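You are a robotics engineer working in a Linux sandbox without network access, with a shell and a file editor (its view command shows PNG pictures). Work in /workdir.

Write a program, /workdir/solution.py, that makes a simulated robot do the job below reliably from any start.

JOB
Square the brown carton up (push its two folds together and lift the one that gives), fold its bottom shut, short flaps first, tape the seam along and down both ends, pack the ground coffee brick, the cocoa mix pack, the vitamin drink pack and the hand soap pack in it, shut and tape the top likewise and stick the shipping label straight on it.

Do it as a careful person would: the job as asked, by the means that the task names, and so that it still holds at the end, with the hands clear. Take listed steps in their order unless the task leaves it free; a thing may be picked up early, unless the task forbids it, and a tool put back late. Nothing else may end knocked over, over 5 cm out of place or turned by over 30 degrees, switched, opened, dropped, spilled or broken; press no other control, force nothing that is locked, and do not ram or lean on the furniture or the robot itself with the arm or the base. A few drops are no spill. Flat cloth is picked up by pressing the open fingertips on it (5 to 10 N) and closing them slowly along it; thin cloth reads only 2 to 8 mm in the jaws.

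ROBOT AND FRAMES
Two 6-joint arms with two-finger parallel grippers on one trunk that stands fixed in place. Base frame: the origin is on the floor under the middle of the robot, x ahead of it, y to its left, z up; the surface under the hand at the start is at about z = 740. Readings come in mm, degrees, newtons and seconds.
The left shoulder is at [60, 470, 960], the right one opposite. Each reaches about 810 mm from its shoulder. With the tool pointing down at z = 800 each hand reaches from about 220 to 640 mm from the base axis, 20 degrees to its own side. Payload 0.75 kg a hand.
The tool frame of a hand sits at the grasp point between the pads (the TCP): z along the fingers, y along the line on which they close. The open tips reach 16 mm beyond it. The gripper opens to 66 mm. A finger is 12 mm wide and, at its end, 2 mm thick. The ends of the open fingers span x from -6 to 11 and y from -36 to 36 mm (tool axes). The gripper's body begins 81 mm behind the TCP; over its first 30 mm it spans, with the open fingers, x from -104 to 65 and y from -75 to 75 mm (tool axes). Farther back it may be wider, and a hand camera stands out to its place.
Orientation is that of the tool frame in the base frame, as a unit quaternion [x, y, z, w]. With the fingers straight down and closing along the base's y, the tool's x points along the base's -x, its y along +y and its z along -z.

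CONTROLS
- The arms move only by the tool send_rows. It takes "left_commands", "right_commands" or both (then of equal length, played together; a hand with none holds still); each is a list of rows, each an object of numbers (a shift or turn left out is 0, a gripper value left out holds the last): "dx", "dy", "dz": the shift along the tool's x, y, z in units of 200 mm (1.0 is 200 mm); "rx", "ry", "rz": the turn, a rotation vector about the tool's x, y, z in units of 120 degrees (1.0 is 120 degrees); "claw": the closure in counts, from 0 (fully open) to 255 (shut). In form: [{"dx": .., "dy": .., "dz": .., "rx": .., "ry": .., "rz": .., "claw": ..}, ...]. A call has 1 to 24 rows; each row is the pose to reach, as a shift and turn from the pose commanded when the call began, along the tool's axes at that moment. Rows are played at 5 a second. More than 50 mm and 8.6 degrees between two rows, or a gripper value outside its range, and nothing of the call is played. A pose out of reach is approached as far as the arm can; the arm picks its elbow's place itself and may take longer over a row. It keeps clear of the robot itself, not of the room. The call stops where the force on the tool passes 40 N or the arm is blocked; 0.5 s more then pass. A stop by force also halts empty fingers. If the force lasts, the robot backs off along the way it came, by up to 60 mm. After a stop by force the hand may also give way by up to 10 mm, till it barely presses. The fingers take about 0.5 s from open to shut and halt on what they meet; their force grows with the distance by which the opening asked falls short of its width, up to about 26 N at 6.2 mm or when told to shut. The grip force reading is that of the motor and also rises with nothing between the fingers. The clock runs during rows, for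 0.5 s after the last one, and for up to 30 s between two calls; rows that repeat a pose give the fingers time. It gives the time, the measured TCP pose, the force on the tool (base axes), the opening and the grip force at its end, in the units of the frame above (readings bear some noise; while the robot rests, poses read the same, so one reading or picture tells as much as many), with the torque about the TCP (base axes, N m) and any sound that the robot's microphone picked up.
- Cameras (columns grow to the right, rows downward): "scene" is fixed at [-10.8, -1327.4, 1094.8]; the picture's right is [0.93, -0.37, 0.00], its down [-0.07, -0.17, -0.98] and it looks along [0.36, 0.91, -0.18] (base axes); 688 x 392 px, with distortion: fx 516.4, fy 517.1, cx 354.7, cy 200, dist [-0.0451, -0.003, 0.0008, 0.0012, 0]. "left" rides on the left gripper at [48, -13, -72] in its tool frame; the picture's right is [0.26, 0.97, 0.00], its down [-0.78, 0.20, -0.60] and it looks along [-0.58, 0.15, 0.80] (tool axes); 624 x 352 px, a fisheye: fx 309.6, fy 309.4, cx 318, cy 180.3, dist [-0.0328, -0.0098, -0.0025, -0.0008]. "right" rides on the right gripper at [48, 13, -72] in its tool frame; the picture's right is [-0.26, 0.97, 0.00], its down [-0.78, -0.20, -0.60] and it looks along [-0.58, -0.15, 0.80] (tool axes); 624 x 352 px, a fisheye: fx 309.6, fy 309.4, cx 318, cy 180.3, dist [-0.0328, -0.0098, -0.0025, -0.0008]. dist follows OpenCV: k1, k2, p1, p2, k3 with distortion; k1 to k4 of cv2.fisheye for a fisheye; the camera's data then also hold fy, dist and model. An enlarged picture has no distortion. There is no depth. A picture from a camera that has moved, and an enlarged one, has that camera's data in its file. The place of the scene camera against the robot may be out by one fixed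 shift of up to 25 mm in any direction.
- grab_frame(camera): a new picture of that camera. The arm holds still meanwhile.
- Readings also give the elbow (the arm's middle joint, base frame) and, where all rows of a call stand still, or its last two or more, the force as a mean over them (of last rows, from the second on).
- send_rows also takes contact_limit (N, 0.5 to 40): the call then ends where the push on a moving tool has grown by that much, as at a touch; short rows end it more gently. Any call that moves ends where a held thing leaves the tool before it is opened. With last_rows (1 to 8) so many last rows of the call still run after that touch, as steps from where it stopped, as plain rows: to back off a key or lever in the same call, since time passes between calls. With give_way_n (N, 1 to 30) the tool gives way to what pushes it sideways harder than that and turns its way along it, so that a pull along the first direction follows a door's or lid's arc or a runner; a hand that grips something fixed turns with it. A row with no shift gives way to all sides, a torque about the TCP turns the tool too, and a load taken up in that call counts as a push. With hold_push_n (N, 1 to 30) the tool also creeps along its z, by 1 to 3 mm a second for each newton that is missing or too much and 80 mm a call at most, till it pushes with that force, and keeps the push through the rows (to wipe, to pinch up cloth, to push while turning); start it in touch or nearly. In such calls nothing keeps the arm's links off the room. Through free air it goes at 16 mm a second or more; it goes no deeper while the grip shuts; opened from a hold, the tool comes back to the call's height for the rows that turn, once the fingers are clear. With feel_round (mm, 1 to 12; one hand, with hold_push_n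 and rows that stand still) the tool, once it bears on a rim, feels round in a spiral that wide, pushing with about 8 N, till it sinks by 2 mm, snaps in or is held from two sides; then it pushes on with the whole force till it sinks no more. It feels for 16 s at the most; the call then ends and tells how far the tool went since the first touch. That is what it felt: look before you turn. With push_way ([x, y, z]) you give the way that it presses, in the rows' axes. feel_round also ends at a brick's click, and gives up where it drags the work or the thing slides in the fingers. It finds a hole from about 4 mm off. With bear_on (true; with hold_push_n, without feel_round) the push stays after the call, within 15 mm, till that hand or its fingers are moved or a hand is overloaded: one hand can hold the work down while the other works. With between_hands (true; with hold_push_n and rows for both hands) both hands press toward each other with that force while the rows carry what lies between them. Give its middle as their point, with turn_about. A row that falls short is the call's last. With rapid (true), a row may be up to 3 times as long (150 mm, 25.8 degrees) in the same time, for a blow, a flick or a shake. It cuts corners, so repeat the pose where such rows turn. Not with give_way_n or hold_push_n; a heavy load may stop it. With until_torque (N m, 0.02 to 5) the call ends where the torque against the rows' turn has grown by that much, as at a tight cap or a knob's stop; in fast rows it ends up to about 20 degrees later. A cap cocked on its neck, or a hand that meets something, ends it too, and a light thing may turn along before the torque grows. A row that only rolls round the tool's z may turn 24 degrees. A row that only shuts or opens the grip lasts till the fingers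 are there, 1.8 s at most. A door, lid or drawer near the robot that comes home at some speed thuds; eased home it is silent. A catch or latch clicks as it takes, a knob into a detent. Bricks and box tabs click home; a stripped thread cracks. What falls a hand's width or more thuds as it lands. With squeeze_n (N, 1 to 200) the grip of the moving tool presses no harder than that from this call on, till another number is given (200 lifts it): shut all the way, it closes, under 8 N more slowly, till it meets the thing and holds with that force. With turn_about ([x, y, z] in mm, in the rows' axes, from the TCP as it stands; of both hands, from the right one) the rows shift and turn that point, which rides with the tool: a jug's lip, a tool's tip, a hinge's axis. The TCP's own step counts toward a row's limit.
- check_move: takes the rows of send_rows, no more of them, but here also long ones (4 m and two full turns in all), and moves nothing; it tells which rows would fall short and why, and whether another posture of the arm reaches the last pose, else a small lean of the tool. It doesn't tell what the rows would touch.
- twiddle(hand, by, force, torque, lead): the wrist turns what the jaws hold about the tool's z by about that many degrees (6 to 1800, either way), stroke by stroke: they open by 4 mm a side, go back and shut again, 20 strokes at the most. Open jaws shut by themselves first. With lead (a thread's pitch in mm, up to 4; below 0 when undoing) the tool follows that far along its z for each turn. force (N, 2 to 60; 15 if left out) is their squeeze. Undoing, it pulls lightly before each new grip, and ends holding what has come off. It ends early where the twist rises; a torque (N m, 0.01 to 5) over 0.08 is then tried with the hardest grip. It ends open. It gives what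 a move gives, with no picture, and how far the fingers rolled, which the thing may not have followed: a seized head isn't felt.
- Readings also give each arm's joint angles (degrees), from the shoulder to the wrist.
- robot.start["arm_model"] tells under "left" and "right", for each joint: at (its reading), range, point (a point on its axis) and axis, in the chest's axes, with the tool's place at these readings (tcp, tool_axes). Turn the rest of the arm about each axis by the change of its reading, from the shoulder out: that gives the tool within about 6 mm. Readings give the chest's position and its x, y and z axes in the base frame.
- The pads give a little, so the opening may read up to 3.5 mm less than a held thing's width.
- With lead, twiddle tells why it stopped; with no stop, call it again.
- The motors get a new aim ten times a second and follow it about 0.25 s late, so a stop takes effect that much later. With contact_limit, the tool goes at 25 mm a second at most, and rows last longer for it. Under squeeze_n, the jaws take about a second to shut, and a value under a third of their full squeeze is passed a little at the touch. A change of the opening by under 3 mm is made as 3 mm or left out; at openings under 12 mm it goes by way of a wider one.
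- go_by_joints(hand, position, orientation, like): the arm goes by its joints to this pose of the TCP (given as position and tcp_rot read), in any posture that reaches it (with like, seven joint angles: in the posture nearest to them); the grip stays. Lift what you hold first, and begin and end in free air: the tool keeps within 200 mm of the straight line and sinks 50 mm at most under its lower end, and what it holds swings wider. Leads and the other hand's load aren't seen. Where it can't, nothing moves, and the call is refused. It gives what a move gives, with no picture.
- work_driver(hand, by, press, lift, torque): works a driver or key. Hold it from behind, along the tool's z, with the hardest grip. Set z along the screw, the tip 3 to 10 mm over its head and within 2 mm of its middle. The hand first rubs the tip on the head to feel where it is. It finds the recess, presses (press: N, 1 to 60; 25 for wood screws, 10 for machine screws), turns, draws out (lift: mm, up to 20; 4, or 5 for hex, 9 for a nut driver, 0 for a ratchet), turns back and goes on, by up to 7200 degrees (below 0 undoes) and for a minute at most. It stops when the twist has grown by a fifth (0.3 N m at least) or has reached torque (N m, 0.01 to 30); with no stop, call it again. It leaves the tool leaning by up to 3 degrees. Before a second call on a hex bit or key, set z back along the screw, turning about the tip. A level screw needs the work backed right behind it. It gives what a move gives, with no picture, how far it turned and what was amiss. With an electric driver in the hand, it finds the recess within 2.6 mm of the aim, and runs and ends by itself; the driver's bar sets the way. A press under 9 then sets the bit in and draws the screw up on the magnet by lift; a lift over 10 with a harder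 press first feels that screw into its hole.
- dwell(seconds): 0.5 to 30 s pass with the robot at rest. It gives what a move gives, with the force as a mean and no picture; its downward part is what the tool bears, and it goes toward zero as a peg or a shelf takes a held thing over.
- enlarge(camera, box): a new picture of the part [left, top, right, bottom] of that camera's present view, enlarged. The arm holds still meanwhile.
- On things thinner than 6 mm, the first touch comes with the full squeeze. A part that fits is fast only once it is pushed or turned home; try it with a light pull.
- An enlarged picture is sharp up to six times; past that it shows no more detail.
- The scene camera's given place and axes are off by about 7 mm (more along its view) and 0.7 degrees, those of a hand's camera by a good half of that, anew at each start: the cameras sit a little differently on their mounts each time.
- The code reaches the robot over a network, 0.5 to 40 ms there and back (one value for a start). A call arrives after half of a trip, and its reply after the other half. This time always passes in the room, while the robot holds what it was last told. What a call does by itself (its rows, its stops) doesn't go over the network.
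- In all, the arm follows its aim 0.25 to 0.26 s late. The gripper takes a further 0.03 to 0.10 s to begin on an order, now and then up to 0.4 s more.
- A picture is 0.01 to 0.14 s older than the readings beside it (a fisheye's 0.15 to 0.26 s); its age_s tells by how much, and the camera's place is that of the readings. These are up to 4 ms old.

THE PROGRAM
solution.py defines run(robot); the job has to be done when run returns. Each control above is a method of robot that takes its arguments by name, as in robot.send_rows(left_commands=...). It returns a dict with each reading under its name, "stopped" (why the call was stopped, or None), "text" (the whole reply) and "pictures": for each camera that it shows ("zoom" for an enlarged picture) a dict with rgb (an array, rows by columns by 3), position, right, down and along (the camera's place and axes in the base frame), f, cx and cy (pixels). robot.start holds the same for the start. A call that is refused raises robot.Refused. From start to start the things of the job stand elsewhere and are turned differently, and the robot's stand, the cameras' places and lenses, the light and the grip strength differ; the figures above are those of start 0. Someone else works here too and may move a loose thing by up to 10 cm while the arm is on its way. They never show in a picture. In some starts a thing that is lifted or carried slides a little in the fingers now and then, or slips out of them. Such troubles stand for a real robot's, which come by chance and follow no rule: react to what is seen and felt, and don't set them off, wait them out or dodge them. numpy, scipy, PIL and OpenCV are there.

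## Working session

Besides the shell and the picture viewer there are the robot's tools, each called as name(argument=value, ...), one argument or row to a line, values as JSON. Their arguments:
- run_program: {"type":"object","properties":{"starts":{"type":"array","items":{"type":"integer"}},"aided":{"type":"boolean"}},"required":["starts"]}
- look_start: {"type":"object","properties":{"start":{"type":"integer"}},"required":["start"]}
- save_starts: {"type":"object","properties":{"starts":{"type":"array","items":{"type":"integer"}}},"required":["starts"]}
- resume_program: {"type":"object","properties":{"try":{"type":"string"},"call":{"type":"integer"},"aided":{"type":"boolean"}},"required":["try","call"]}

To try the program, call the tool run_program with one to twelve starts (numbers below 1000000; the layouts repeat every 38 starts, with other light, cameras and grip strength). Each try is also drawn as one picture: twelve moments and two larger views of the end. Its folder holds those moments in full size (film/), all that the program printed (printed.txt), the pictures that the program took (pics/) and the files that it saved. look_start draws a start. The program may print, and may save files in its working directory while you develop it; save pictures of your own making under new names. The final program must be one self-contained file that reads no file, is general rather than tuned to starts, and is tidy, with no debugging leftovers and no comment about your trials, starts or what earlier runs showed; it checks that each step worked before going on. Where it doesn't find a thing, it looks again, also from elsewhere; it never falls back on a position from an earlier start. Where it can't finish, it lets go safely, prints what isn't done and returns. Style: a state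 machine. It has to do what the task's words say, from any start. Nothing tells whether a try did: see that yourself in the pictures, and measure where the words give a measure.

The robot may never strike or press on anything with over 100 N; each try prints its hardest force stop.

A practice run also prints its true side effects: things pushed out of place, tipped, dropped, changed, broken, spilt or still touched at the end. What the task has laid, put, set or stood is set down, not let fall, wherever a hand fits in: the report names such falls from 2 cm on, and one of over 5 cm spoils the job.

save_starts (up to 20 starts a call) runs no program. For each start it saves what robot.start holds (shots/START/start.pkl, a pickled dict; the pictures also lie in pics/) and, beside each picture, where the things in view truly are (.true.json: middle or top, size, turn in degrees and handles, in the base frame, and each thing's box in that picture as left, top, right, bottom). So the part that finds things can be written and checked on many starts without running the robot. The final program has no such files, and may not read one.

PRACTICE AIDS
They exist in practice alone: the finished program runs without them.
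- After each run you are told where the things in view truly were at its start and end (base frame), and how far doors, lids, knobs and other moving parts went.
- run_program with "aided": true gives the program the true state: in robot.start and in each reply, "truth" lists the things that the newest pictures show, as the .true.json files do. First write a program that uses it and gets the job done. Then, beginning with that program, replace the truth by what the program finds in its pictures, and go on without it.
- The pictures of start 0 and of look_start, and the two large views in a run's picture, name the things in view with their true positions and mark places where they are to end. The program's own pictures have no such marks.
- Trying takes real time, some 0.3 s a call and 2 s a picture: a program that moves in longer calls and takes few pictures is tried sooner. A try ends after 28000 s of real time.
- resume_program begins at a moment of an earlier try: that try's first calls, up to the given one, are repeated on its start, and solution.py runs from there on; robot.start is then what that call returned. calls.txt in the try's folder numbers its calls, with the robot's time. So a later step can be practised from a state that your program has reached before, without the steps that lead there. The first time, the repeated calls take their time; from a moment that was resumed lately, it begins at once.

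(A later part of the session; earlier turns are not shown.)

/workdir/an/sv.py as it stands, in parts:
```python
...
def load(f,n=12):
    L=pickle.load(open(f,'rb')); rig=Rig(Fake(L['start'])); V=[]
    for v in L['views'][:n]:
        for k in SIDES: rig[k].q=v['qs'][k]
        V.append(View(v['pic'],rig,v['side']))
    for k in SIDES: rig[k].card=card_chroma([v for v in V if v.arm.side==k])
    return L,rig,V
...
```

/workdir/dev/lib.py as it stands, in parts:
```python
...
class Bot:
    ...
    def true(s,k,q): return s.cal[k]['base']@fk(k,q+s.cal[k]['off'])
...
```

View /workdir/start0/pics/000_scene.png

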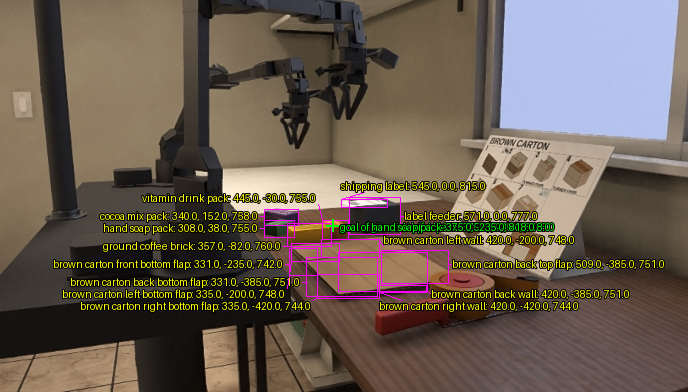

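```bash
cd /workdir; cat runs/020_start18/out.txt | cut -c1-220; echo; cat runs/021_start18/out.txt | cut -c1-220; echo; cat runs/023_start18/out.txt | cut -c1-220; echo; cat runs/027_start18/out.txt | cut -c1-220; cat runs/023_start18/calls.txt | head -70 | cut -c1-100
```

```text
8 near l tip [421.6 -19.  740.3] F [-7.8 11.6  8.4] r tip [ 419.8 -397.2  741.5] F [-0.5 -3.2  8. ]
    carton [420.0, -133.0, 742.0] yaw -90.0 tilt 0 backB=0 backT=0? backW=178 frontB=0? frontT=0? leftB=0 leftT=0 leftW=2 rightB=-0 rightT=-0 rightW=2
10 push 8 l tip [428.1 -21.5 740.3] F [-4.4 20.4 11. ] r tip [ 420.1 -396.7  741.5] F [ -1.6 -16.5  14.5]
    carton [423.0, -134.0, 742.0] yaw -91.0 tilt 0 backB=0? backT=0? backW=178 frontB=0? frontT=0 leftB=0 leftT=0 leftW=2 rightB=-0 rightT=-0 rightW=2
12 push 20 l tip [429.8 -22.2 740.5] F [-4.7 35.7 11.8] r tip [ 420.9 -397.7  742. ] F [ -0.2 -30.7  14.1]
    carton [426.0, -134.0, 742.0] yaw -91.0 tilt 0 backB=0 backT=0? backW=178 frontB=0? frontT=0? leftB=0 leftT=0 leftW=2 rightB=-0 rightT=-0 rightW=2
14 th 7 l tip [431.1 -22.1 740.6] F [-6.3 34.8 12.4] r tip [ 417.5 -396.4  752.7] F [  2.3 -27.6  -1.8]
    carton [426.0, -134.0, 742.0] yaw -92.0 tilt 0 backB=0? backT=0? backW=173 frontB=0? frontT=0 leftB=0 leftT=0 leftW=7 rightB=-0 rightT=-0 rightW=7
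16 th 14 l tip [430.4 -22.7 740.7] F [-0.2 24.5 14. ] r tip [ 418.2 -392.9  773. ] F [ -1.  -22.3   1.3]
    carton [426.0, -134.0, 742.0] yaw -92.0 tilt 0 backB=0? backT=0? backW=165 frontB=0? frontT=0 leftB=0 leftT=0 leftW=15 rightB=-0 rightT=-0 rightW=15
18 th 25 l tip [430.4 -22.7 740.7] F [ 2.7 11.9 12.9] r tip [ 422.2 -382.5  802.2] F [ -1.5 -11.5  -0.3]
    carton [427.0, -135.0, 742.0] yaw -91.0 tilt 0 backB=0? backT=0? backW=153 frontB=0? frontT=0 leftB=0 leftT=0 leftW=27 rightB=-0 rightT=-0 rightW=27
21 th 45 l tip [430.3 -21.4 742.2] F [6.5 1.3 8.1] r tip [ 422.8 -351.9  844.3] F [-1.2 -4.2 -1.3]
    carton [427.0, -134.0, 743.0] yaw -91.0 tilt 0 backB=0 backT=0? backW=133 frontB=0? frontT=0 leftB=0 leftT=0 leftW=47 rightB=-0 rightT=-0 rightW=47
23 th 62 l tip [429.9 -21.2 743. ] F [7.5 0.5 7.6] r tip [ 421.3 -316.5  869.4] F [-0.4 -2.6 -2.1]
    carton [426.0, -134.0, 744.0] yaw -91.0 tilt 1 backB=0 backT=0? backW=116 frontB=0? frontT=0 leftB=0 leftT=0 leftW=64 rightB=-0 rightT=-0 rightW=64
25 th 76 l tip [429.7 -21.1 742.6] F [ 6.9 -0.2  4.6] r tip [ 422.7 -283.1  885.4] F [-2.9 -3.  -1. ]
    carton [426.0, -134.0, 747.0] yaw -91.0 tilt 1 backB=0 backT=0 backW=104 frontB=0? frontT=0? leftB=0 leftT=0 leftW=76 rightB=-0 rightT=-0 rightW=76
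28 back l tip [425.8 -24.2 743.5] F [ 1.8 -0.8  5.2] r tip [ 419.4 -356.8  840.2] F [ 0.5 -0.6  1.1]
    carton [425.0, -138.0, 742.0] yaw -91.0 tilt 0 backB=0 backT=0 backW=135 frontB=0? frontT=0? leftB=0 leftT=0 leftW=45 rightB=-0 rightT=-0 rightW=45
31 off l tip [425.7 -24.1 743.1] F [ 4.4 -4.   4. ] r tip [ 418.7 -387.3  839.3] F [ 3.2  0.3 -1.8]
    carton [426.0, -138.0, 742.0] yaw -91.0 tilt 0 backB=0? backT=0? backW=155 frontB=0 frontT=0? leftB=0 leftT=0 leftW=25 rightB=-0 rightT=-0 rightW=25
33 later l tip [425.4 -23.6 743.1] F [ 3.1 -2.7  3.5] r tip [ 418.3 -388.7  841.5] F [ 1.8  0.2 -1.4]
    carton [426.0, -138.0, 742.0] yaw -91.0 tilt 0 backB=0? backT=0? backW=155 frontB=0 frontT=0? leftB=0 leftT=0 leftW=25 rightB=-0 rightT=-0 rightW=25

23 th 60 l tip [427.8 -19.1 742.3] F [ 6.6 -2.   2.4] r tip [ 424.7 -329.2  862.6] F [-4.6 -7.5  5.1]
    carton [426.0, -132.0, 743.0] yaw -90.0 tilt 1 backB=0 backT=0 backW=121 frontB=0? frontT=0? leftB=0 leftT=0 leftW=59 rightB=-0 rightT=-0 rightW=59
25 th 72 l tip [423.6 -18.3 743.7] F [ 6.2 -1.5 -0.6] r tip [ 426.8 -303.1  877.4] F [-5.  -7.1  5.2]
    carton [424.0, -131.0, 744.0] yaw -89.0 tilt 1 backB=0 backT=0 backW=110 frontB=0? frontT=0? leftB=0 leftT=0 leftW=70 rightB=-0 rightT=-0 rightW=70
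27 th 82 l tip [419.8 -18.2 749.8] F [ 5.3 -2.4 -4. ] r tip [ 425.8 -278.1  885.4] F [-2.7 -5.7  5.8]
    carton [422.0, -130.0, 748.0] yaw -88.0 tilt 3 backB=0 backT=0 backW=98 frontB=0? frontT=0? leftB=0 leftT=0 leftW=82 rightB=-0 rightT=-0 rightW=82
29 th 90 l tip [420.9 -20.  765.1] F [ 3.4 -1.9  0. ] r tip [ 425.5 -255.8  888.6] F [-4.  -5.3  9.5]
    carton [422.0, -131.0, 755.0] yaw -88.0 tilt 7 backB=0 backT=0 backW=86 frontB=0? frontT=0? leftB=0 leftT=0 leftW=94 rightB=-0 rightT=-0 rightW=94
32 th 97 l tip [421.8 -18.6 786.3] F [ 3.1 -1.3  7.3] r tip [ 422.6 -235.1  882.9] F [-4.  -5.3  3.6]
    carton [422.0, -143.0, 742.0] yaw -89.0 tilt 0 backB=0 backT=0 backW=79 frontB=0? frontT=0? leftB=0 leftT=0 leftW=101 rightB=-0 rightT=-0 rightW=101
35 th 104 l tip [423.2 -14.4 804.2] F [ 3.  -4.1 10.1] r tip [ 422.5 -219.5  876. ] F [-3.8 -6.9 -0.4]
    carton [424.0, -158.0, 743.0] yaw -90.0 tilt 1 backB=0 backT=0 backW=67 frontB=0? frontT=0? leftB=0 leftT=0 leftW=113 rightB=-0 rightT=-0 rightW=113
38 back l tip [420.2 -22.4 767.9] F [-2.8  3.1  1.2] r tip [ 422.2 -279.8  884.8] F [2.5 2.  7.8]
    carton [423.0, -155.0, 742.0] yaw -90.0 tilt 0 backB=0 backT=0 backW=91 frontB=0? frontT=0? leftB=0 leftT=0 leftW=89 rightB=-0 rightT=-0 rightW=89
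40 back l tip [421.1 -23.1 768.9] F [-1.9  2.8  1.8] r tip [ 421.8 -347.3  848.5] F [0.2 1.3 2.1]
    carton [424.0, -133.0, 742.0] yaw -90.0 tilt 0 backB=0 backT=0? backW=127 frontB=0 frontT=0? leftB=0 leftT=0 leftW=53 rightB=-0 rightT=-0 rightW=53
43 off l tip [422.1 -23.6 768.9] F [-1.8  1.6  1.3] r tip [ 419.1 -378.4  863.5] F [ 3.4  1.2 -1.4]
    carton [424.0, -133.0, 742.0] yaw -90.0 tilt 0 backB=0? backT=0? backW=127 frontB=0 frontT=0 leftB=0 leftT=0 leftW=53 rightB=-0 rightT=-0 rightW=53

26 92 l tip [428.6 -80.1 769.9] F [ 6.1 -3.3  4.2] r tip [ 427.1 -321.6  889.8] F [-3.4 -4.1  8.8]
    carton [428.0, -196.0, 759.0] yaw -90.0 tilt 9 backB=0 backT=0 backW=82 frontB=0 frontT=0 leftB=0 leftT=0 leftW=98 rightB=-0 rightT=-0 rightW=98
28 100 l tip [420.  -39.2 775.2] F [ 4.8 -3.6 -2.5] r tip [ 426.5 -297.1  885.3] F [-2.6 -3.   5.9]
    carton [427.0, -197.0, 742.0] yaw -90.0 tilt 0 backB=0 backT=0 backW=80 frontB=0 frontT=0 leftB=0 leftT=0 leftW=100 rightB=-0 rightT=-0 rightW=100
   ! unreachable left [ 426.  -112.9  937.3]
   ! unreachable left [ 427.  -138.6  936.6]
   ! 29 ['left hand out of reach, approached as far as the arm can: row 9 (row 9: the arm is stretched; short by 16.0 mm and 4.0 degrees)']
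   ! unreachable left [ 427.  -138.6  931.6]
   ! unreachable left [ 427.  -138.6  926.6]
   ! unreachable left [ 427.  -138.6  921.6]
   ! unreachable left [ 427.  -138.6  916.6]
   ! unreachable left [ 427.  -138.6  911.6]
   ! unreachable left [ 427.  -138.6  911.6]
33 handed l tip [ 429.3 -110.3  894.6] F [ 4.3 -3.4  7.5] r tip [ 422.8 -329.1  908.4] F [4.5 1.9 0.2]
    carton [427.0, -197.0, 742.0] yaw -90.0 tilt 0 backB=0 backT=0 backW=80 frontB=0 frontT=0 leftB=0 leftT=0 leftW=100 rightB=-0 rightT=-0 rightW=100
   ! unreachable left [ 427.  -133.8  910.3]
   ! unreachable left [ 427.  -128.9  908.9]
   ! unreachable left [ 427.  -124.1  907.6]
   ! unreachable left [ 427.  -119.2  906.3]
   ! unreachable left [ 427.  -114.4  905. ]
35 over 110 l tip [428.6 -87.5 888.6] F [ 6.3 -4.1 10.2] r tip [ 422.3 -329.4  908. ] F [ 2.8  2.4 -0.5]
    carton [427.0, -197.0, 742.0] yaw -90.0 tilt 0 backB=0 backT=0 backW=71 frontB=0 frontT=0 leftB=0 leftT=0 leftW=109 rightB=-0 rightT=-0 rightW=109
   ! unreachable left [ 427.  -109.6  902.8]
   ! unreachable left [ 427.  -104.9  900.6]
   ! unreachable left [ 427.  -100.2  898.4]
   ! unreachable left [427.  -95.4 896.2]
   ! unreachable left [427.  -90.7 893.9]
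37 over 120 l tip [429.2 -65.9 879.9] F [ 3.9 -0.8 13.3] r tip [ 422.1 -329.5  908.8] F [ 3.3  2.5 -0.5]
    carton [427.0, -197.0, 742.0] yaw -90.0 tilt 0 backB=0 backT=0 backW=62 frontB=0 frontT=0 leftB=0 leftT=0 leftW=118 rightB=-0 rightT=-0 rightW=118
39 over 130 l tip [419.  -40.4 834.9] F [ 6.  -4.8  0.1] r tip [ 421.6 -329.8  908.3] F [ 2.8  1.7 -0.6]
    carton [422.0, -230.0, 769.0] yaw -89.0 tilt 14 backB=0 backT=0 backW=45 frontB=0? frontT=0? leftB=0 leftT=0 leftW=135 rightB=-0 rightT=-0 rightW=135
41 over 137 l tip [417.4 -29.3 821.4] F [ 5.5 -4.1 -0.7] r tip [ 421.6 -329.8  908.3] F [ 2.7  2.3 -0.4]
    carton [422.0, -227.0, 785.0] yaw -88.0 tilt 23 backB=0 backT=0 backW=46 frontB=0? frontT=0? leftB=0 leftT=0 leftW=134 rightB=-0 rightT=-0 rightW=134
43 over 142 l tip [416.  -22.  810.7] F [ 4.6 -4.4 -0.5] r tip [ 421.7 -329.8  909. ] F [ 1.9  1.6 -0.7]
    carton [423.0, -221.0, 800.0] yaw -88.0 tilt 32 backB=0 backT=0 backW=48 frontB=0 frontT=0 leftB=0 leftT=0 leftW=132 rightB=-0 rightT=-0 rightW=132
   ! unreachable left [427.  -90.7 893.9]
   ! unreachable left [427.  -96.6 896.7]
   ! unreachable left [ 427.  -102.5  899.5]
   ! unreachable left [ 427.  -108.4  902.2]
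   ! unreachable left [ 427.  -114.4  905. ]
   ! unreachable left [ 427.  -120.7  906.7]
   ! unreachable left [ 427.  -127.   908.4]
   ! unreachable left [ 427.  -133.3  910.1]
   ! unreachable left [ 427.  -139.6  911.8]
   ! unreachable left [ 427.  -146.1  912.3]
   ! unreachable left [ 427.  -152.7  912.9]
   ! unreachable left [ 427.  -159.2  913.5]
   ! unreachable left [ 427.  -165.7  914. ]
   ! unreachable left [ 427.  -172.2  913.8]
   ! unreachable left [ 427.  -178.7  913.5]
   ! 45 ['left hand out of reach, approached as far as the arm can: row 17 (row 17: the arm is stretched; short by 3.0 mm and 0.0 degrees)']
   ! unreachable left [ 427.  -178.7  921. ]
   ! unreachable left [ 427.  -178.7  928.5]
   ! unreachable left [ 427.  -178.7  936. ]
   ! unreachable left [ 427.  -178.7  943.5]
   ! 46 ['left hand out of reach, approached as far as the arm can: row 4 (row 4: the arm is stretched; short by 9.0 mm and 0.0 degrees)']
47 free l tip [ 424.7 -109.7  889.4] F [ 1.2 -1.7 -2.2] r tip [ 421.5 -330.7  909.3] F [ 2.4  0.3 -1. ]
    carton [422.0, -239.0, 742.0] yaw -88.0 tilt 0 backB=0 backT=0 backW=92 frontB=0? frontT=0? leftB=-0 leftT=-0 leftW=88 rightB=-0 rightT=-0 rightW=88

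   ! unreachable left [ 427.   -28.7 1043.5]
64 free l tip [416.1 173.3 979.4] F [ 3.2 -1.2  0.5] r tip [ 401.7 -222.  1021.9] F [-0.2 -0.3 -2.3]
    carton [407.0, -68.0, 866.0] yaw 179.0 tilt 90 backB=-0 backT=0 backW=96 frontB=0 frontT=1 leftB=0 leftT=0 leftW=84 rightB=-0 rightT=-0 rightW=84
    carton back bottom flap {'centre': [388.0, -221.0, 955.0], 'handles': [[352.0, -221.0, 985.0]], 'axis': [-1.0, 0.02, 0.0], 'pivot': [388.0, -221.0, 917.0], 'now': -0.5}
    carton front bottom flap {'centre': [407.0, -69.0, 955.0], 'handles': [[443.0, -70.0, 985.0]], 'axis': [1.0, -0.02, 0.0], 'pivot': [407.0, -68.0, 917.0], 'now': 0.5}
    carton left bottom flap {'centre': [509.0, -147.0, 951.0], 'handles': [[506.0, -171.0, 981.0]], 'axis': [-0.13, -0.99, 0.0], 'pivot': [509.0, -147.0, 913.0], 'now': 0.0}
    carton right bottom flap {'centre': [286.0, -142.0, 951.0], 'handles': [[289.0, -118.0, 981.0]], 'axis': [0.13, 0.99, 0.0], 'pivot': [286.0, -142.0, 913.0], 'now': -0.0}
   plan right (46, 3, array([ 53,   1,  93,  10,  80, -37]), array([ 47,  14, 104,  13,  58, -48]))
67 p0 l tip [416.6 174.  980.1] F [ 2.1 -1.  -1. ] r tip [ 259.9 -125.3  975.2] F [0.8 0.6 2. ]
    carton [407.0, -68.0, 866.0] yaw 179.0 tilt 90 backB=-0 backT=0 backW=96 frontB=0 frontT=1 leftB=0 leftT=0 leftW=84 rightB=-0 rightT=-0 rightW=84
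69 p1 l tip [416.6 174.  980.1] F [ 2.3 -0.8  0.2] r tip [ 283.6 -129.5  976.5] F [-2.2 -1.9 -0.4]
    carton [412.0, -69.0, 866.0] yaw 179.0 tilt 90 backB=-0 backT=0 backW=98 frontB=0 frontT=1 leftB=0 leftT=0 leftW=82 rightB=2 rightT=-0 rightW=82
71 p2 l tip [416.6 174.  980.9] F [ 2.  -1.2 -0.1] r tip [ 305.4 -128.8  972.9] F [-4.6 -3.1  3.5]
    carton [414.0, -68.0, 866.0] yaw 179.0 tilt 90 backB=-0 backT=0 backW=95 frontB=0 frontT=1 leftB=0 leftT=0 leftW=85 rightB=15 rightT=-0 rightW=85
74 p3 l tip [416.2 174.2 980.3] F [ 1.9 -1.1 -0.4] r tip [ 316.2 -133.8  938.8] F [0.1 1.4 2.6]
    carton [459.0, -74.0, 866.0] yaw 180.0 tilt 90 backB=-0 backT=0 backW=96 frontB=0 frontT=1 leftB=0 leftT=0? leftW=84 rightB=3 rightT=-0 rightW=84
76 p4 l tip [415.8 174.3 980.3] F [ 1.5 -1.3 -0.4] r tip [ 317.2 -133.4  909.1] F [0.2 0.7 1.5]
    carton [463.0, -74.0, 866.0] yaw -179.0 tilt 90 backB=-0 backT=0 backW=96 frontB=0 frontT=1 leftB=0 leftT=0? leftW=84 rightB=2 rightT=-0 rightW=84
78 p5 l tip [415.8 174.3 981.1] F [ 1.8 -0.8 -0.3] r tip [ 318.6 -124.8  903.1] F [-0.7  0.2 29.9]
    carton [463.0, -69.0, 866.0] yaw -179.0 tilt 90 backB=-0 backT=-4 backW=96 frontB=0 frontT=5 leftB=0 leftT=0? leftW=84 rightB=2 rightT=-0 rightW=84
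81 off l tip [415.8 174.3 981.1] F [ 1.5 -1.1 -0.3] r tip [ 315.9 -133.6 1019.1] F [-1.  -0.9 -2.5]
    carton [463.0, -73.0, 866.0] yaw -179.0 tilt 90 backB=-0 backT=-1 backW=96 frontB=0 frontT=2 leftB=0 leftT=0? leftW=84 rightB=1 rightT=-0 rightW=84
1 1.2 s go_by_joints
2 1.9 s go_by_joints
3 5.5 s send_rows
4 8.9 s send_rows
5 10.5 s send_rows
6 10.5 s enlarge
7 12.1 s send_rows
8 12.1 s grab_frame
9 13.1 s send_rows
10 13.1 s grab_frame
11 14.1 s send_rows
12 14.1 s grab_frame
13 15.3 s send_rows
14 15.3 s grab_frame
15 16.6 s send_rows
16 16.7 s grab_frame
17 18.2 s send_rows
18 18.2 s grab_frame
19 18.3 s enlarge
20 20.7 s send_rows
21 20.7 s grab_frame
22 22.6 s send_rows
23 24.2 s send_rows
24 25.5 s send_rows
25 26.9 s send_rows
26 27.0 s grab_frame
27 28.7 s send_rows
28 28.8 s grab_frame
29 31.5 s send_rows
30 33.0 s send_rows
31 33.7 s send_rows
32 34.7 s send_rows
33 34.7 s grab_frame
34 36.3 s send_rows
35 36.3 s grab_frame
36 37.8 s send_rows
37 37.9 s grab_frame
38 39.4 s send_rows
39 39.4 s grab_frame
40 40.8 s send_rows
41 40.8 s grab_frame
42 42.0 s send_rows
43 42.0 s grab_frame
44 42.1 s enlarge
45 46.2 s send_rows
46 47.6 s send_rows
47 47.6 s grab_frame
48 47.6 s enlarge
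```

```bash
cd /workdir; cat runs/022_start18/out.txt | cut -c1-200 | grep -v unreach; cat runs/025_start18/out.txt runs/026_start18/out.txt| cut -c1-200 | grep -v unreach | head -60; cat > an/hist.py <<'E'
import sys,pickle,numpy as np
np.set_printoptions(precision=2,suppress=True,linewidth=200)
h=pickle.load(open(f'/workdir/runs/{sys.argv[1]}/hist.pkl','rb')); last={}
for n in sorted(h):
    if not int(sys.argv[2])<=n<=int(sys.argv[3]): continue
    s=''
    for k in('left','right'):
        M=h[n]['des'][k]
        if k in last and np.abs(M-last[k]).max()<.01: continue
        last[k]=M; s+=f" {k[0]} p{np.round(M[:3,3]).astype(int)} x{M[:3,0]} z{M[:3,2]} c{h[n]['claw'][k]} q{np.round(h[n]['qd'][k]).astype(int)}"
    if s: print(n,s)
E
python3 an/hist.py 027_start18 3 64
```

```text
39 held l tip [424.7 -10.7 804.8] F [-0.4  0.5  7.1] r tip [ 421.8 -215.5  873.9] F [-0.4 -1.7  1. ]
    carton [424.0, -154.0, 742.0] yaw -90.0 tilt 0 backB=0 backT=0 backW=67 frontB=0 frontT=0 leftB=-0 leftT=-0 leftW=113 rightB=0 rightT=0 rightW=113
41 back l tip [420.2 -22.3 767.7] F [-3.6  3.   2.1] r tip [ 421.8 -280.1  884.1] F [2.4 2.6 7.6]
    carton [424.0, -154.0, 742.0] yaw -90.0 tilt 0 backB=0 backT=0 backW=92 frontB=0 frontT=0 leftB=-0 leftT=-0 leftW=88 rightB=0 rightT=0 rightW=88
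43 back l tip [421.2 -22.8 767.8] F [-1.5  2.9  1.5] r tip [ 421.4 -347.5  849.4] F [1.9 0.3 1.6]
    carton [424.0, -135.0, 742.0] yaw -90.0 tilt 0 backB=0 backT=0 backW=126 frontB=0 frontT=0 leftB=-0 leftT=-0 leftW=54 rightB=0 rightT=0 rightW=54
46 off l tip [421.2 -24.2 768.8] F [-1.7  2.2  1.4] r tip [ 419.3 -378.9  863. ] F [ 3.9  1.3 -1.3]
    carton [424.0, -135.0, 742.0] yaw -90.0 tilt 0 backB=0 backT=0 backW=126 frontB=0 frontT=0 leftB=-0 leftT=-0 leftW=54 rightB=0 rightT=0 rightW=54
49 again l tip [426.4 -18.9 767.3] F [-1.6  7.7  1.7] r tip [ 425.4 -250.4  888.2] F [-3.  -4.   8.3]
    carton [428.0, -135.0, 742.0] yaw -89.0 tilt 0 backB=0 backT=0 backW=88 frontB=0 frontT=0 leftB=-0 leftT=-0 leftW=92 rightB=0 rightT=0 rightW=92
51 on l tip [418.6 125.8 887.3] F [ 4.5 -2.2 -2.2] r tip [ 423.7 -214.8  879.9] F [-2.2 -3.6  4. ]
    carton [428.0, -134.0, 742.0] yaw -89.0 tilt 0 backB=0 backT=0 backW=74 frontB=0 frontT=0 leftB=-0 leftT=-0 leftW=106 rightB=0 rightT=0 rightW=106
53 th 120 l tip [418.3 126.8 887.4] F [ 3.9 -1.8 -2. ] r tip [ 420.9 -175.2  859. ] F [-4.1 -4.6 -0.3]
    carton [427.0, -104.0, 742.0] yaw -90.0 tilt 0 backB=0 backT=0 backW=68 frontB=0 frontT=0 leftB=-0 leftT=-0 leftW=112 rightB=0 rightT=0 rightW=112
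55 th 135 l tip [418.3 126.8 887.4] F [ 3.2 -2.2 -2.5] r tip [ 421.5 -149.7  836.4] F [-5.1 -7.5  2. ]
    carton [394.0, -87.0, 745.0] yaw -104.0 tilt 2 backB=0 backT=-1 backW=54 frontB=0 frontT=0 leftB=2 leftT=5 leftW=126 rightB=0 rightT=0 rightW=126
   ! 56 ['stopped in row 5 (right hand): the force on the tool passed its limit at 43 N (the readings are from after the stop); the commanded pose is now the measured one']
57 th 150 l tip [417.9 127.  887.7] F [-1.8  0.1 -0.7] r tip [ 428.5 -137.7  826.5] F [3.3 1.7 1.2]
    carton [395.0, -78.0, 754.0] yaw -103.0 tilt 6 backB=0 backT=-4 backW=45 frontB=0? frontT=1 leftB=1 leftT=7 leftW=135 rightB=0 rightT=0 rightW=135
   ! 59 []
   ! 60 []
61 back l tip [418.  126.7 887.5] F [-1.  -1.2 -0.3] r tip [ 420.  -304.8  872.4] F [ 4.6  3.3 -1.1]
    carton [394.0, -78.0, 742.0] yaw -103.0 tilt 0 backB=0 backT=-1 backW=97 frontB=0? frontT=1? leftB=1 leftT=2 leftW=83 rightB=0 rightT=0 rightW=83
   ! 62 []
64 off l tip [417.5 126.9 887.4] F [-0.7  0.1  0. ] r tip [ 418.4 -336.8  892.7] F [ 3.8  2.2 -0.9]
    carton [394.0, -78.0, 742.0] yaw -103.0 tilt 0 backB=0? backT=-1 backW=97 frontB=0? frontT=1? leftB=1 leftT=2 leftW=83 rightB=0 rightT=0 rightW=83
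[47] t=47.6 
    l: p [ 424.8 -101.8  903.3] lag [ -2.2  76.9 -40.2] [-4.7  0.1 -0.5] F [ 1.2 -1.7 -2.2] w 0.0 q [ 52  67  12  21  77 143]
    r: p [ 421.7 -324.5  924.1] lag [-0.3 -1.7 -3.8] [-0.5  0.8 -0.1] F [ 2.4  0.3 -1. ] w 0.0 q [ 29  20  92 -16  84 124]
{'name': 'brown carton back bottom flap', 'centre': [334.0, -248.0, 895.0], 'handles': [[305.0, -285.0, 895.0]], 'moves': 'turns', 'axis': [0.03, -1.0, 0.0], 'pivot': [372.0, -247.0, 895.0], 'now': 0.
   plan right (28, 5, array([ 81,   6, 150, -88,  71,  64]), array([34, 15, 87,  4, 82, 34]))
52 at l tip [424.5  21.2 981. ] F [ 3.8 -3.4 -0.2] r tip [ 334.8 -247.   882.8] F [-2.  -2.5  1. ]
    carton [422.0, -239.0, 742.0] yaw -88.0 tilt 0 backB=0 backT=0 backW=95 frontB=0 frontT=0 leftB=-0 leftT=-0 leftW=85 rightB=-0 rightT=-0 rightW=85
[55] t=60.0 grip
    r: p [ 323.1 -243.2  898.3] lag [ 6.   6.5 10.3] [ 0.4 -2.3  0.6] F [-4.  -2.7 11.2] w 8.1 q [  67   12  146 -103   68   68]
57 lifted l tip [424.2  21.5 981.4] F [ 3.  -2.7  1.1] r tip [ 335.3 -249.1  951.4] F [-0.6  0.3 -3.7]
    carton [365.0, -240.0, 781.0] yaw -89.0 tilt 19 backB=-1 backT=0 backW=96 frontB=1 frontT=0? leftB=-0 leftT=-0 leftW=84 rightB=-0 rightT=-0 rightW=84
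60 turned l tip [423.9  21.8 981.7] F [ 1.7 -2.9  0.5] r tip [ 402.7 -222.3  999.7] F [-4.9 -3.5 -3.5]
    carton [430.0, -78.0, 906.0] yaw -180.0 tilt 86 backB=-3 backT=0 backW=105 frontB=1 frontT=1 leftB=0 leftT=-0 leftW=75 rightB=-0 rightT=0 rightW=75
    carton {'centre': [430.0, -78.0, 906.0], 'size': [220.0, 101.0, 4.0], 'yaw': -180.0, 'tilt': 86}
    carton back bottom flap {'centre': [395.0, -222.0, 1006.0], 'handles': [[361.0, -222.0, 1037.0]], 'axis': [-1.0, -0.01, 0.03], 'pivot': [394.0, -223.0, 967.0], 'now': -3.0}
    carton back top flap {'centre': [389.0, -232.0, 828.0], 'handles': [[388.0, -234.0, 799.0]], 'axis': [1.0, 0.01, -0.03], 'pivot': [391.0, -230.0, 866.0], 'now': 0.1}
    carton back wall {'centre': [392.0, -226.0, 917.0], 'axis': [0.03, 0.07, 1.0], 'pivot': [282.0, -225.0, 920.0], 'now': 104.9}
    carton front bottom flap {'centre': [433.0, -72.0, 994.0], 'handles': [[469.0, -70.0, 1023.0]], 'axis': [1.0, 0.01, -0.03], 'pivot': [431.0, -74.0, 956.0], 'now': 0.6}
    carton front top flap {'centre': [427.0, -85.0, 817.0], 'handles': [[426.0, -87.0, 788.0]], 'axis': [-1.0, -0.01, 0.03], 'pivot': [428.0, -81.0, 855.0], 'now': 1.4}
    carton inside {'top': [432.0, -151.0, 955.0], 'size': [208.0, 138.0], 'yaw': -180.0}
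    carton left bottom flap {'centre': [525.0, -146.0, 992.0], 'handles': [[520.0, -167.0, 1024.0]], 'axis': [-0.25, -0.97, 0.07], 'pivot': [524.0, -149.0, 954.0], 'now': 0.0}
    carton left top flap {'centre': [520.0, -158.0, 823.0], 'handles': [[519.0, -160.0, 793.0]], 'axis': [0.25, 0.97, -0.07], 'pivot': [521.0, -155.0, 861.0], 'now': -0.2}
    carton left wall {'centre': [523.0, -152.0, 908.0], 'axis': [0.03, 0.07, 1.0], 'pivot': [502.0, -224.0, 913.0], 'now': 75.1}
    carton right bottom flap {'centre': [302.0, -146.0, 1000.0], 'handles': [[309.0, -121.0, 1028.0]], 'axis': [0.25, 0.97, -0.07], 'pivot': [301.0, -149.0, 962.0], 'now': -0.0}
    carton right top flap {'centre': [297.0, -158.0, 830.0], 'handles': [[296.0, -160.0, 801.0]], 'axis': [-0.25, -0.97, 0.07], 'pivot': [298.0, -155.0, 868.0], 'now': 0.3}
    carton right wall {'centre': [299.0, -152.0, 915.0], 'axis': [0.03, 0.07, 1.0], 'pivot': [320.0, -80.0, 910.0], 'now': 75.1}
63 down l tip [423.8  21.8 982.7] F [ 2.2 -2.   0.1] r tip [ 401.5 -222.9  953.7] F [1.7 0.5 2.2]
    carton [431.0, -74.0, 870.0] yaw 180.0 tilt 90 backB=-0 backT=0 backW=105 frontB=1 frontT=1 leftB=0 leftT=-0 leftW=75 rightB=-0 rightT=0 rightW=75
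[64] t=69.5 down
    r: p [ 401.7 -223.   969.7] lag [ 1.7  0.  -4.3] [ 0.1  0.5 -0.3] F [1.7 0.5 2.2] w 2.2 q [33 16 86  4 82 34]
67 free l tip [423.5  22.  983.6] F [ 3.2 -2.7 -0.3] r tip [ 401.9 -221.3 1030.4] F [-1.5  0.1 -2.4]
    carton [430.0, -74.0, 866.0] yaw 179.0 tilt 90 backB=-0 backT=0 backW=105 frontB=1 frontT=1 leftB=0 leftT=-0? leftW=75 rightB=-0 rightT=0 rightW=75
    carton {'centre': [430.0, -74.0, 866.0], 'size': [220.0, 101.0, 4.0], 'yaw': 179.0, 'tilt': 90}
    carton back bottom flap {'centre': [391.0, -223.0, 955.0], 'handles': [[355.0, -223.0, 985.0]], 'axis': [-1.0, 0.01, 0.0], 'pivot': [391.0, -223.0, 917.0], 'now': -0.2}
    carton back top flap {'centre': [391.0, -223.0, 778.0], 'handles': [[391.0, -223.0, 748.0]], 'axis': [1.0, -0.01, 0.0], 'pivot': [391.0, -223.0, 816.0], 'now': 0.1}
    carton back wall {'centre': [391.0, -223.0, 866.0], 'axis': [0.0, 0.0, 1.0], 'pivot': [281.0, -220.0, 866.0], 'now': 105.0}
    carton front bottom flap {'centre': [430.0, -75.0, 955.0], 'handles': [[466.0, -75.0, 985.0]], 'axis': [1.0, -0.01, 0.0], 'pivot': [430.0, -74.0, 917.0], 'now': 0.6}
    carton front top flap {'centre': [430.0, -75.0, 778.0], 'handles': [[430.0, -76.0, 748.0]], 'axis': [-1.0, 0.01, 0.0], 'pivot': [430.0, -74.0, 816.0], 'now': 1.4}
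    carton inside {'top': [430.0, -151.0, 911.0], 'size': [208.0, 138.0], 'yaw': 179.0}
    carton left bottom flap {'centre': [522.0, -150.0, 951.0], 'handles': [[516.0, -173.0, 981.0]], 'axis': [-0.27, -0.96, 0.0], 'pivot': [522.0, -150.0, 913.0], 'now': 0.0}
    carton left wall {'centre': [522.0, -150.0, 866.0], 'axis': [0.0, 0.0, 1.0], 'pivot': [501.0, -222.0, 866.0], 'now': 75.0}
    carton right bottom flap {'centre': [299.0, -147.0, 951.0], 'handles': [[305.0, -124.0, 981.0]], 'axis': [0.27, 0.96, 0.0], 'pivot': [299.0, -147.0, 913.0], 'now': -0.0}
    carton right top flap {'centre': [299.0, -147.0, 782.0], 'handles': [[299.0, -147.0, 752.0]], 'axis': [-0.27, -0.96, 0.0], 'pivot': [299.0, -147.0, 820.0], 'now': 0.3}
    carton right wall {'centre': [299.0, -147.0, 866.0], 'axis': [0.0, 0.0, 1.0], 'pivot': [320.0, -75.0, 866.0], 'now': 75.0}
    carton [364.0, -239.0, 782.0] yaw -89.0 tilt 19 backB=-1 backT=0 backW=96 frontB=1 frontT=1 leftB=0 leftT=0 leftW=84 rightB=-0 rightT=-0 rightW=84
    carton [361.0, -242.0, 842.0] yaw -89.0 tilt 20 backB=-0 backT=0 backW=96 frontB=1 frontT=1 leftB=0 leftT=0 leftW=84 rightB=-0 rightT=-0 rightW=84
    carton [360.0, -241.0, 843.0] yaw -89.0 tilt 20 backB=-0 backT=0 backW=96 frontB=0 frontT=1 leftB=0 leftT=0 leftW=84 rightB=-0 rightT=-0 rightW=84
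    carton [348.0, -216.0, 837.0] yaw -103.0 tilt 31 backB=-0 backT=0 backW=96 frontB=0 frontT=1 leftB=0 leftT=0 leftW=84 rightB=-0 rightT=-0 rightW=84
    carton [347.0, -188.0, 842.0] yaw -118.0 tilt 42 backB=-1 backT=0 backW=97 frontB=0 frontT=2 leftB=0 leftT=0 leftW=83 rightB=-0 rightT=-0 rightW=83
    carton [376.0, -156.0, 851.0] yaw -134.0 tilt 48 backB=-7 backT=0 backW=104 frontB=0 frontT=5 leftB=0 leftT=0 leftW=76 rightB=-0 rightT=-0 rightW=76
    carton [388.0, -117.0, 873.0] yaw -150.0 tilt 65 backB=-2 backT=0 backW=107 frontB=0 frontT=2 leftB=0 leftT=0 leftW=73 rightB=-0 rightT=-0 rightW=73
    carton [388.0, -117.0, 873.0] yaw -150.0 tilt 65 backB=-2 backT=0 backW=103 frontB=0? frontT=1 leftB=0 leftT=0 leftW=77 rightB=-0 rightT=-0 rightW=77
    carton [388.0, -117.0, 873.0] yaw -150.0 tilt 65 backB=-2 backT=0 backW=103 frontB=0 frontT=1 leftB=0 leftT=0 leftW=77 rightB=-0 rightT=-0 rightW=77
    carton [388.0, -117.0, 873.0] yaw -150.0 tilt 65 backB=-2 backT=0 backW=103 frontB=0 frontT=1 leftB=0 leftT=0 leftW=77 rightB=-0 rightT=-0 rightW=77
3  l p[420  -2 814] x[-0.   -0.97  0.24] z[-0.   -0.24 -0.97] c255 q[ 49  50  58  13  60 136] r p[ 372 -180 1025] x[-1.   -0.01 -0.06] z[ 0.06 -0.02 -1.  ] c0 q[42 13 79  0 90 42]
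4  r p[ 420 -419  813] x[0.   0.95 0.31] z[-0.    0.31 -0.95] c255 q[ -3  21 115  28  51  70]
5  l p[420  -4 760] x[ 0.   -0.97  0.24] z[ 0.   -0.24 -0.97] c255 q[ 49  56  59  13  55 135] r p[ 420 -417  763] x[-0.    0.95  0.31] z[-0.    0.31 -0.95] c255 q[ -3  28 116  32  44  65]
7  l p[420 -10 754] x[ 0.   -0.97  0.24] z[-0.   -0.24 -0.97] c255 q[ 50  57  56  13  55 136] r p[ 420 -412  756] x[0.   0.95 0.31] z[ 0.    0.31 -0.95] c255 q[ -2  29 116  33  43  65]
9  l p[420 -15 754] x[ 0.   -0.97  0.24] z[-0.   -0.24 -0.97] c255 q[ 50  58  54  13  56 137] r p[ 420 -406  756] x[0.   0.95 0.31] z[ 0.    0.31 -0.95] c255 q[ -1  29 116  33  43  66]
13  r p[ 420 -405  770] x[0.   0.95 0.31] z[ 0.    0.31 -0.95] c255 q[ -1  27 116  32  44  67]
15  r p[ 420 -402  788] x[0.   0.95 0.31] z[ 0.    0.31 -0.95] c255 q[  0  24 116  31  47  69]
17  r p[ 420 -393  815] x[0.   0.95 0.31] z[ 0.    0.31 -0.95] c255 q[  1  21 115  29  50  73]
20  l p[420 -14 753] x[ 0.   -0.94  0.34] z[-0.   -0.34 -0.94] c255 q[ 48  55  62  20  48 130] r p[ 420 -364  857] x[0.   0.95 0.31] z[ 0.    0.31 -0.95] c255 q[  5  15 113  26  56  81]
22  l p[422 -43 759] x[ 0.   -0.91  0.42] z[ 0.   -0.42 -0.91] c255 q[ 49  58  57  24  47 128] r p[ 422 -361  877] x[0.   1.   0.09] z[ 0.    0.09 -1.  ] c255 q[ 12  14 108   9  60  99]
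23  l p[422 -77 762] x[ 0.   -0.84  0.54] z[ 0.   -0.54 -0.84] c255 q[ 50  61  53  33  43 123] r p[ 422 -366  891] x[ 0.    0.98 -0.17] z[ 0.   -0.17 -0.98] c255 q[ 19  15 104  -7  68 114]
24  l p[422 -75 770] x[ 0.   -0.74  0.67] z[ 0.   -0.67 -0.74] c255 q[ 48  58  63  51  36 105] r p[ 422 -340  899] x[ 0.    0.94 -0.34] z[ 0.   -0.34 -0.94] c255 q[ 27  19  98 -15  77 124]
25  l p[422 -70 780] x[ 0.   -0.67  0.74] z[ 0.   -0.74 -0.67] c255 q[47 55 68 66 34 90] r p[ 422 -314  900] x[ 0.    0.93 -0.37] z[ 0.   -0.37 -0.93] c255 q[ 30  22  93 -16  81 127]
27  l p[422 -30 800] x[ 0.   -0.67  0.74] z[ 0.   -0.74 -0.67] c255 q[43 48 79 70 35 83] r p[ 422 -293  898] x[ 0.    0.93 -0.37] z[ 0.   -0.37 -0.93] c255 q[ 33  24  90 -15  82 129]
29  l p[ 427 -139  937] x[ 0.   -0.91  0.42] z[ 0.   -0.42 -0.91] c255 q[ 50  51  37  26  65 137]
30  l p[ 427 -139  912] x[ 0.   -0.91  0.42] z[ 0.   -0.42 -0.91] c255 q[ 50  51  37  26  65 137]
32  r p[ 422 -323  928] x[ 0.    0.93 -0.37] z[ 0.   -0.37 -0.93] c255 q[ 29  19  92 -16  84 125]
34  l p[ 427 -114  905] x[ 0.   -0.91  0.42] z[ 0.   -0.42 -0.91] c255 q[ 50  51  37  26  65 137]
36  l p[427 -91 894] x[ 0.   -0.91  0.42] z[ 0.   -0.42 -0.91] c255 q[ 50  51  37  26  65 137]
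38  l p[427 -69 879] x[ 0.   -0.91  0.42] z[ 0.   -0.42 -0.91] c255 q[ 50  56  38  19  67 138]
40  l p[427 -56 866] x[ 0.   -0.91  0.42] z[ 0.   -0.42 -0.91] c255 q[ 50  53  46  20  62 136]
42  l p[427 -47 856] x[ 0.   -0.91  0.42] z[ 0.   -0.42 -0.91] c255 q[ 49  51  51  21  59 134]
45  l p[ 427 -179  913] x[ 0.   -0.91  0.42] z[ 0.   -0.42 -0.91] c255 q[ 51  64  20  18  76 142]
46  l p[ 427 -179  943] x[ 0.   -0.91  0.42] z[ 0.   -0.42 -0.91] c255 q[ 51  64  20  18  76 142]
48  l p[ 427  -59 1043] x[ 0.   -0.91  0.42] z[ 0.   -0.42 -0.91] c255 q[ 51  64  20  18  76 142] r p[ 422 -353 1008] x[ 0.    0.93 -0.37] z[ 0.   -0.37 -0.93] c255 q[ 26  12  86 -16  95 117]
49  r p[ 274 -255  960] x[-0.05 -1.   -0.07] z[ 0.94 -0.03 -0.35] c0 q[ 79  -5 146 -80  72  51]
50  r p[ 265 -251  957] x[ 0.03 -1.   -0.  ] z[ 0.94  0.03 -0.34] c0 q[ 81  -6 148 -82  71  49]
51  r p[ 317 -250  888] x[ 0.03 -1.    0.  ] z[ 0.94  0.03 -0.34] c0 q[  68   12  147 -101   67   68]
56  r p[ 317 -250  958] x[ 0.03 -1.    0.  ] z[ 0.94  0.03 -0.34] c255 q[ 68  -4 145 -92  63  48]
58  l p[ 427   91 1043] x[ 0.   -0.91  0.42] z[ 0.   -0.42 -0.91] c255 q[ 38  22  66  22  76 128]
59  r p[ 400 -223 1013] x[-1.  0.  0.] z[ 0.  0. -1.] c255 q[34 14 81  4 89 34]
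60  r p[ 400 -223  989] x[-1.  0.  0.] z[ 0.  0. -1.] c255 q[34 14 84  4 85 34]
61  r p[ 400 -223  974] x[-1.  0.  0.] z[ 0.  0. -1.] c255 q[34 15 87  4 82 34]
63  r p[ 400 -223 1044] x[-1.  0.  0.] z[ 0.  0. -1.] c100 q[34 14 75  4 95 34]
```

View /workdir/runs/027_start18/film.png

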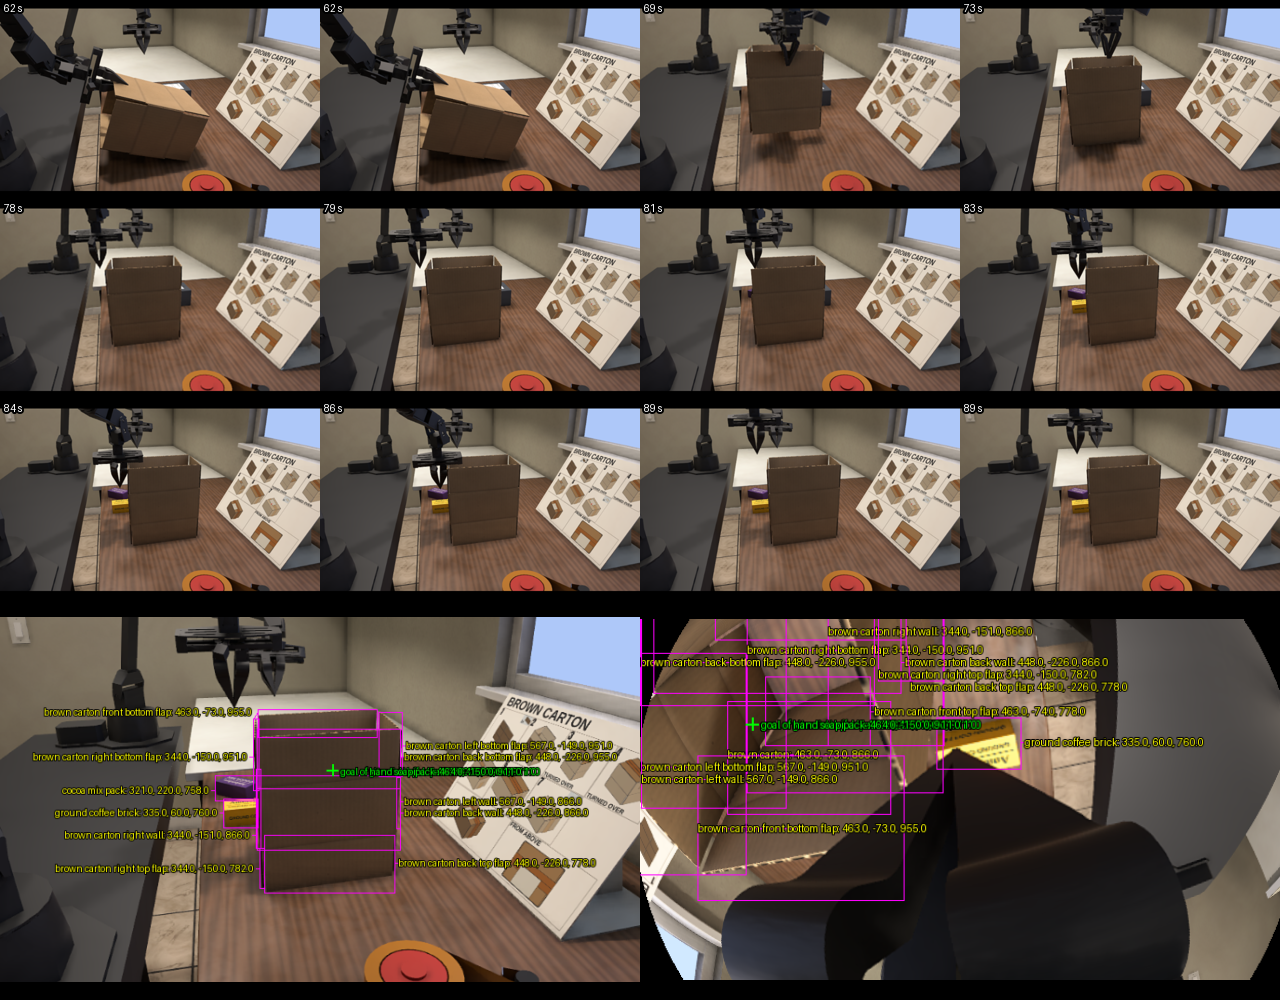

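```bash
cd /workdir; cat an/layouts.py; cat an/tables.py; ls shots; python3 - <<'E'
import json,glob
for s in range(20):
    T={}
    for f in glob.glob(f'/workdir/shots/{s}/pics/*.true.json'):
        j=json.load(open(f)); j=j if isinstance(j,list) else j.get('things',j)
        for t in j: T[t['name']]=t
    def g(n): 
        t=T.get(n); return '   -   ' if t is None else f"({t['centre'][0]:.0f},{t['centre'][1]:.0f},{t.get('yaw',0):.0f})"
    print(s,'C',g('brown carton'),'G',g('red tape gun'),'L',g('shipping label'),'F',g('label feeder'),'P',g('ground coffee brick'),g('cocoa mix pack'),g('vitamin drink pack'),g('hand soap pack'))
print(sorted(T))
E
```

```text
import json,glob,numpy as np,cv2
S=0.36
ims=[]
for n in range(20):
    th={}
    for f in glob.glob(f'shots/{n}/pics/*.true.json'):
        for t in json.load(open(f))['things']: th[t['name']]=t
    im=np.full((230,400,3),255,np.uint8)
    px=lambda p:(int((450-p[1])*S),int((760-p[0])*S))
    def box(c,yaw,a0,a1,b0,b1,col,f=1):
        y=np.radians(yaw); u=np.array([np.cos(y),np.sin(y)]); v=np.array([-u[1],u[0]])
        P=np.array([px(np.array(c[:2])+a*u+b*v) for a,b in((a0,b0),(a1,b0),(a1,b1),(a0,b1))])
        cv2.fillPoly(im,[P],col) if f<0 else cv2.polylines(im,[P],True,col,1)
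    for x in range(200,800,100): cv2.line(im,px((x,450)),px((x,-660)),(225,)*3)
    for y in range(-600,500,100): cv2.line(im,px((130,y)),px((760,y)),(225 if y else 150,)*3)
    for k,t in th.items():
        if k=='brown carton': box(t['centre'],t['yaw'],-110,260,-127,127,(60,120,180))
        col={'ground':(0,200,230),'cocoa':(160,0,120),'vitamin':(0,120,255),'hand':(0,170,0),'label':(60,60,60),'red':(0,0,255)}.get(k.split()[0])
        if col: s=t['size']; box(t['centre'],t['yaw'],-s[0]/2,s[0]/2,-s[1]/2,s[1]/2,col,-1 if 'gun' not in k else 1)
        if 'gun' in k: cv2.circle(im,px(t['handles'][0]),3,col,-1)
    cv2.putText(im,str(n),(3,18),0,0.6,(0,0,0),2); cv2.rectangle(im,(0,0),(399,229),(0,0,0)); ims.append(im)
cv2.imwrite('pics/s.png',np.vstack([np.hstack(ims[i:i+4]) for i in range(0,20,4)]))
import sys; sys.path.insert(0,'dev')
from cam import *
import glob
ims=[]
for n in range(0,20):
    p=load(glob.glob(f'shots/{n}/pics/*scene.png')[0])
    im=ortho(p,[500,-100,740],[0,-1,0],[-1,0,0],1600,900,4.0,grid=200)
    cv2.putText(im,str(n),(3,40),0,0.8,(255,255,0),2); ims.append(im)
Image.fromarray(np.vstack([np.hstack(ims[i:i+4]) for i in range(0,20,4)])).save('pics/s.png')
0
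1
10
11
12
13
14
15
16
17
18
19
2
3
4
5
6
7
8
9
0 C (420,-235,-90) G    -    L (545,0,-90) F (571,0,-90) P (357,-82,-180) (340,152,-61) (445,-30,-90) (308,38,-145)
1 C (376,-158,-96) G    -    L (534,83,-103) F (560,78,-103) P (384,50,-168) (295,154,106) (415,155,139) (520,242,55)
2 C (406,-326,-102) G    -    L (537,-42,-95) F (563,-44,-95) P (336,-91,156) (331,96,-79) (446,-118,-96) (454,99,-102)
3 C (420,-185,-90) G    -    L (545,50,-90) F    -    P (315,70,140) (320,167,-4) (447,-21,-7) (457,192,-129)
4 C (328,-158,-72) G    -    L (542,39,-83) F (568,42,-83) P (342,27,-19) (216,130,-87) (327,227,149) (417,124,-6)
5 C (414,-76,-67) G    -    L (643,143,-72) F    -    P (351,153,85) (387,307,129) (478,152,86) (585,290,-43)
6 C (450,-263,-78) G    -    L (589,-33,-122) F    -    P (326,-60,19) (316,46,-158) (435,65,141) (317,169,8)
7 C (384,-114,-75) G    -    L (651,111,-103) F    -    P (351,131,-41) (363,274,-157) (486,156,175) (556,236,24)
8 C (478,-128,-116) G    -    L (582,77,-92) F    -    P (313,79,-5) (305,197,96) (424,95,-67) (556,200,-63)
9 C (468,-40,-77) G    -    L (552,179,-72) F (576,187,-72) P (324,148,-87) (317,331,101) (435,164,-99) (412,307,-136)
10 C    -    G    -    L (563,-12,-85) F (589,-10,-85) P (343,-39,64) (369,133,-84) (469,3,89) (564,131,123)
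11 C (358,-165,-88) G    -    L (526,96,-90) F (552,97,-90) P (326,97,-12) (373,266,-152) (445,105,-93) (567,220,-121)
12 C (470,-85,-90) G    -    L (595,150,-90) F (621,150,-90) P (385,110,0) (438,194,169) (494,92,-73) (433,276,1)
13 C (380,-203,23) G    -    L (603,86,-110) F    -    P (338,23,2) (322,152,-155) (494,144,96) (437,304,-178)
14 C (338,-68,-85) G    -    L (575,182,-101) F (600,177,-101) P (367,167,-177) (313,273,100) (449,264,-8) (510,396,-66)
15 C    -    G    -    L (656,88,-113) F (680,77,-113) P (379,73,-82) (357,206,74) (534,32,45) (517,145,-134)
16 C (382,-60,-104) G    -    L (545,171,-108) F (569,163,-108) P (313,179,-39) (402,303,110) (446,150,-83) (546,369,-124)
17 C (404,-144,-105) G    -    L (611,62,-56) F (632,77,-56) P (481,189,-108) (291,173,89) (412,71,70) (386,225,-101)
18 C (420,-135,-90) G    -    L (545,100,-90) F (571,100,-90) P (335,60,0) (321,220,137) (428,107,-84) (451,198,174)
19 C (470,-85,-90) G    -    L (595,150,-90) F    -    P (341,121,0) (356,246,-80) (490,235,71) (603,275,-60)
['brown carton', 'brown carton back bottom flap', 'brown carton back wall', 'brown carton front bottom flap', 'brown carton front top flap', 'brown carton inside', 'brown carton left bottom flap', 'brown carton left top flap', 'brown carton left wall', 'brown carton right bottom flap', 'brown carton right wall', 'cocoa mix pack', 'ground coffee brick', 'hand soap pack', 'shipping label', 'vitamin drink pack']
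```

```bash
cd /workdir; python3 an/layouts.py; cp pics/s.png pics/lay.png; python3 an/tables.py; cp pics/s.png pics/tab.png
```

```text
(no output)
```

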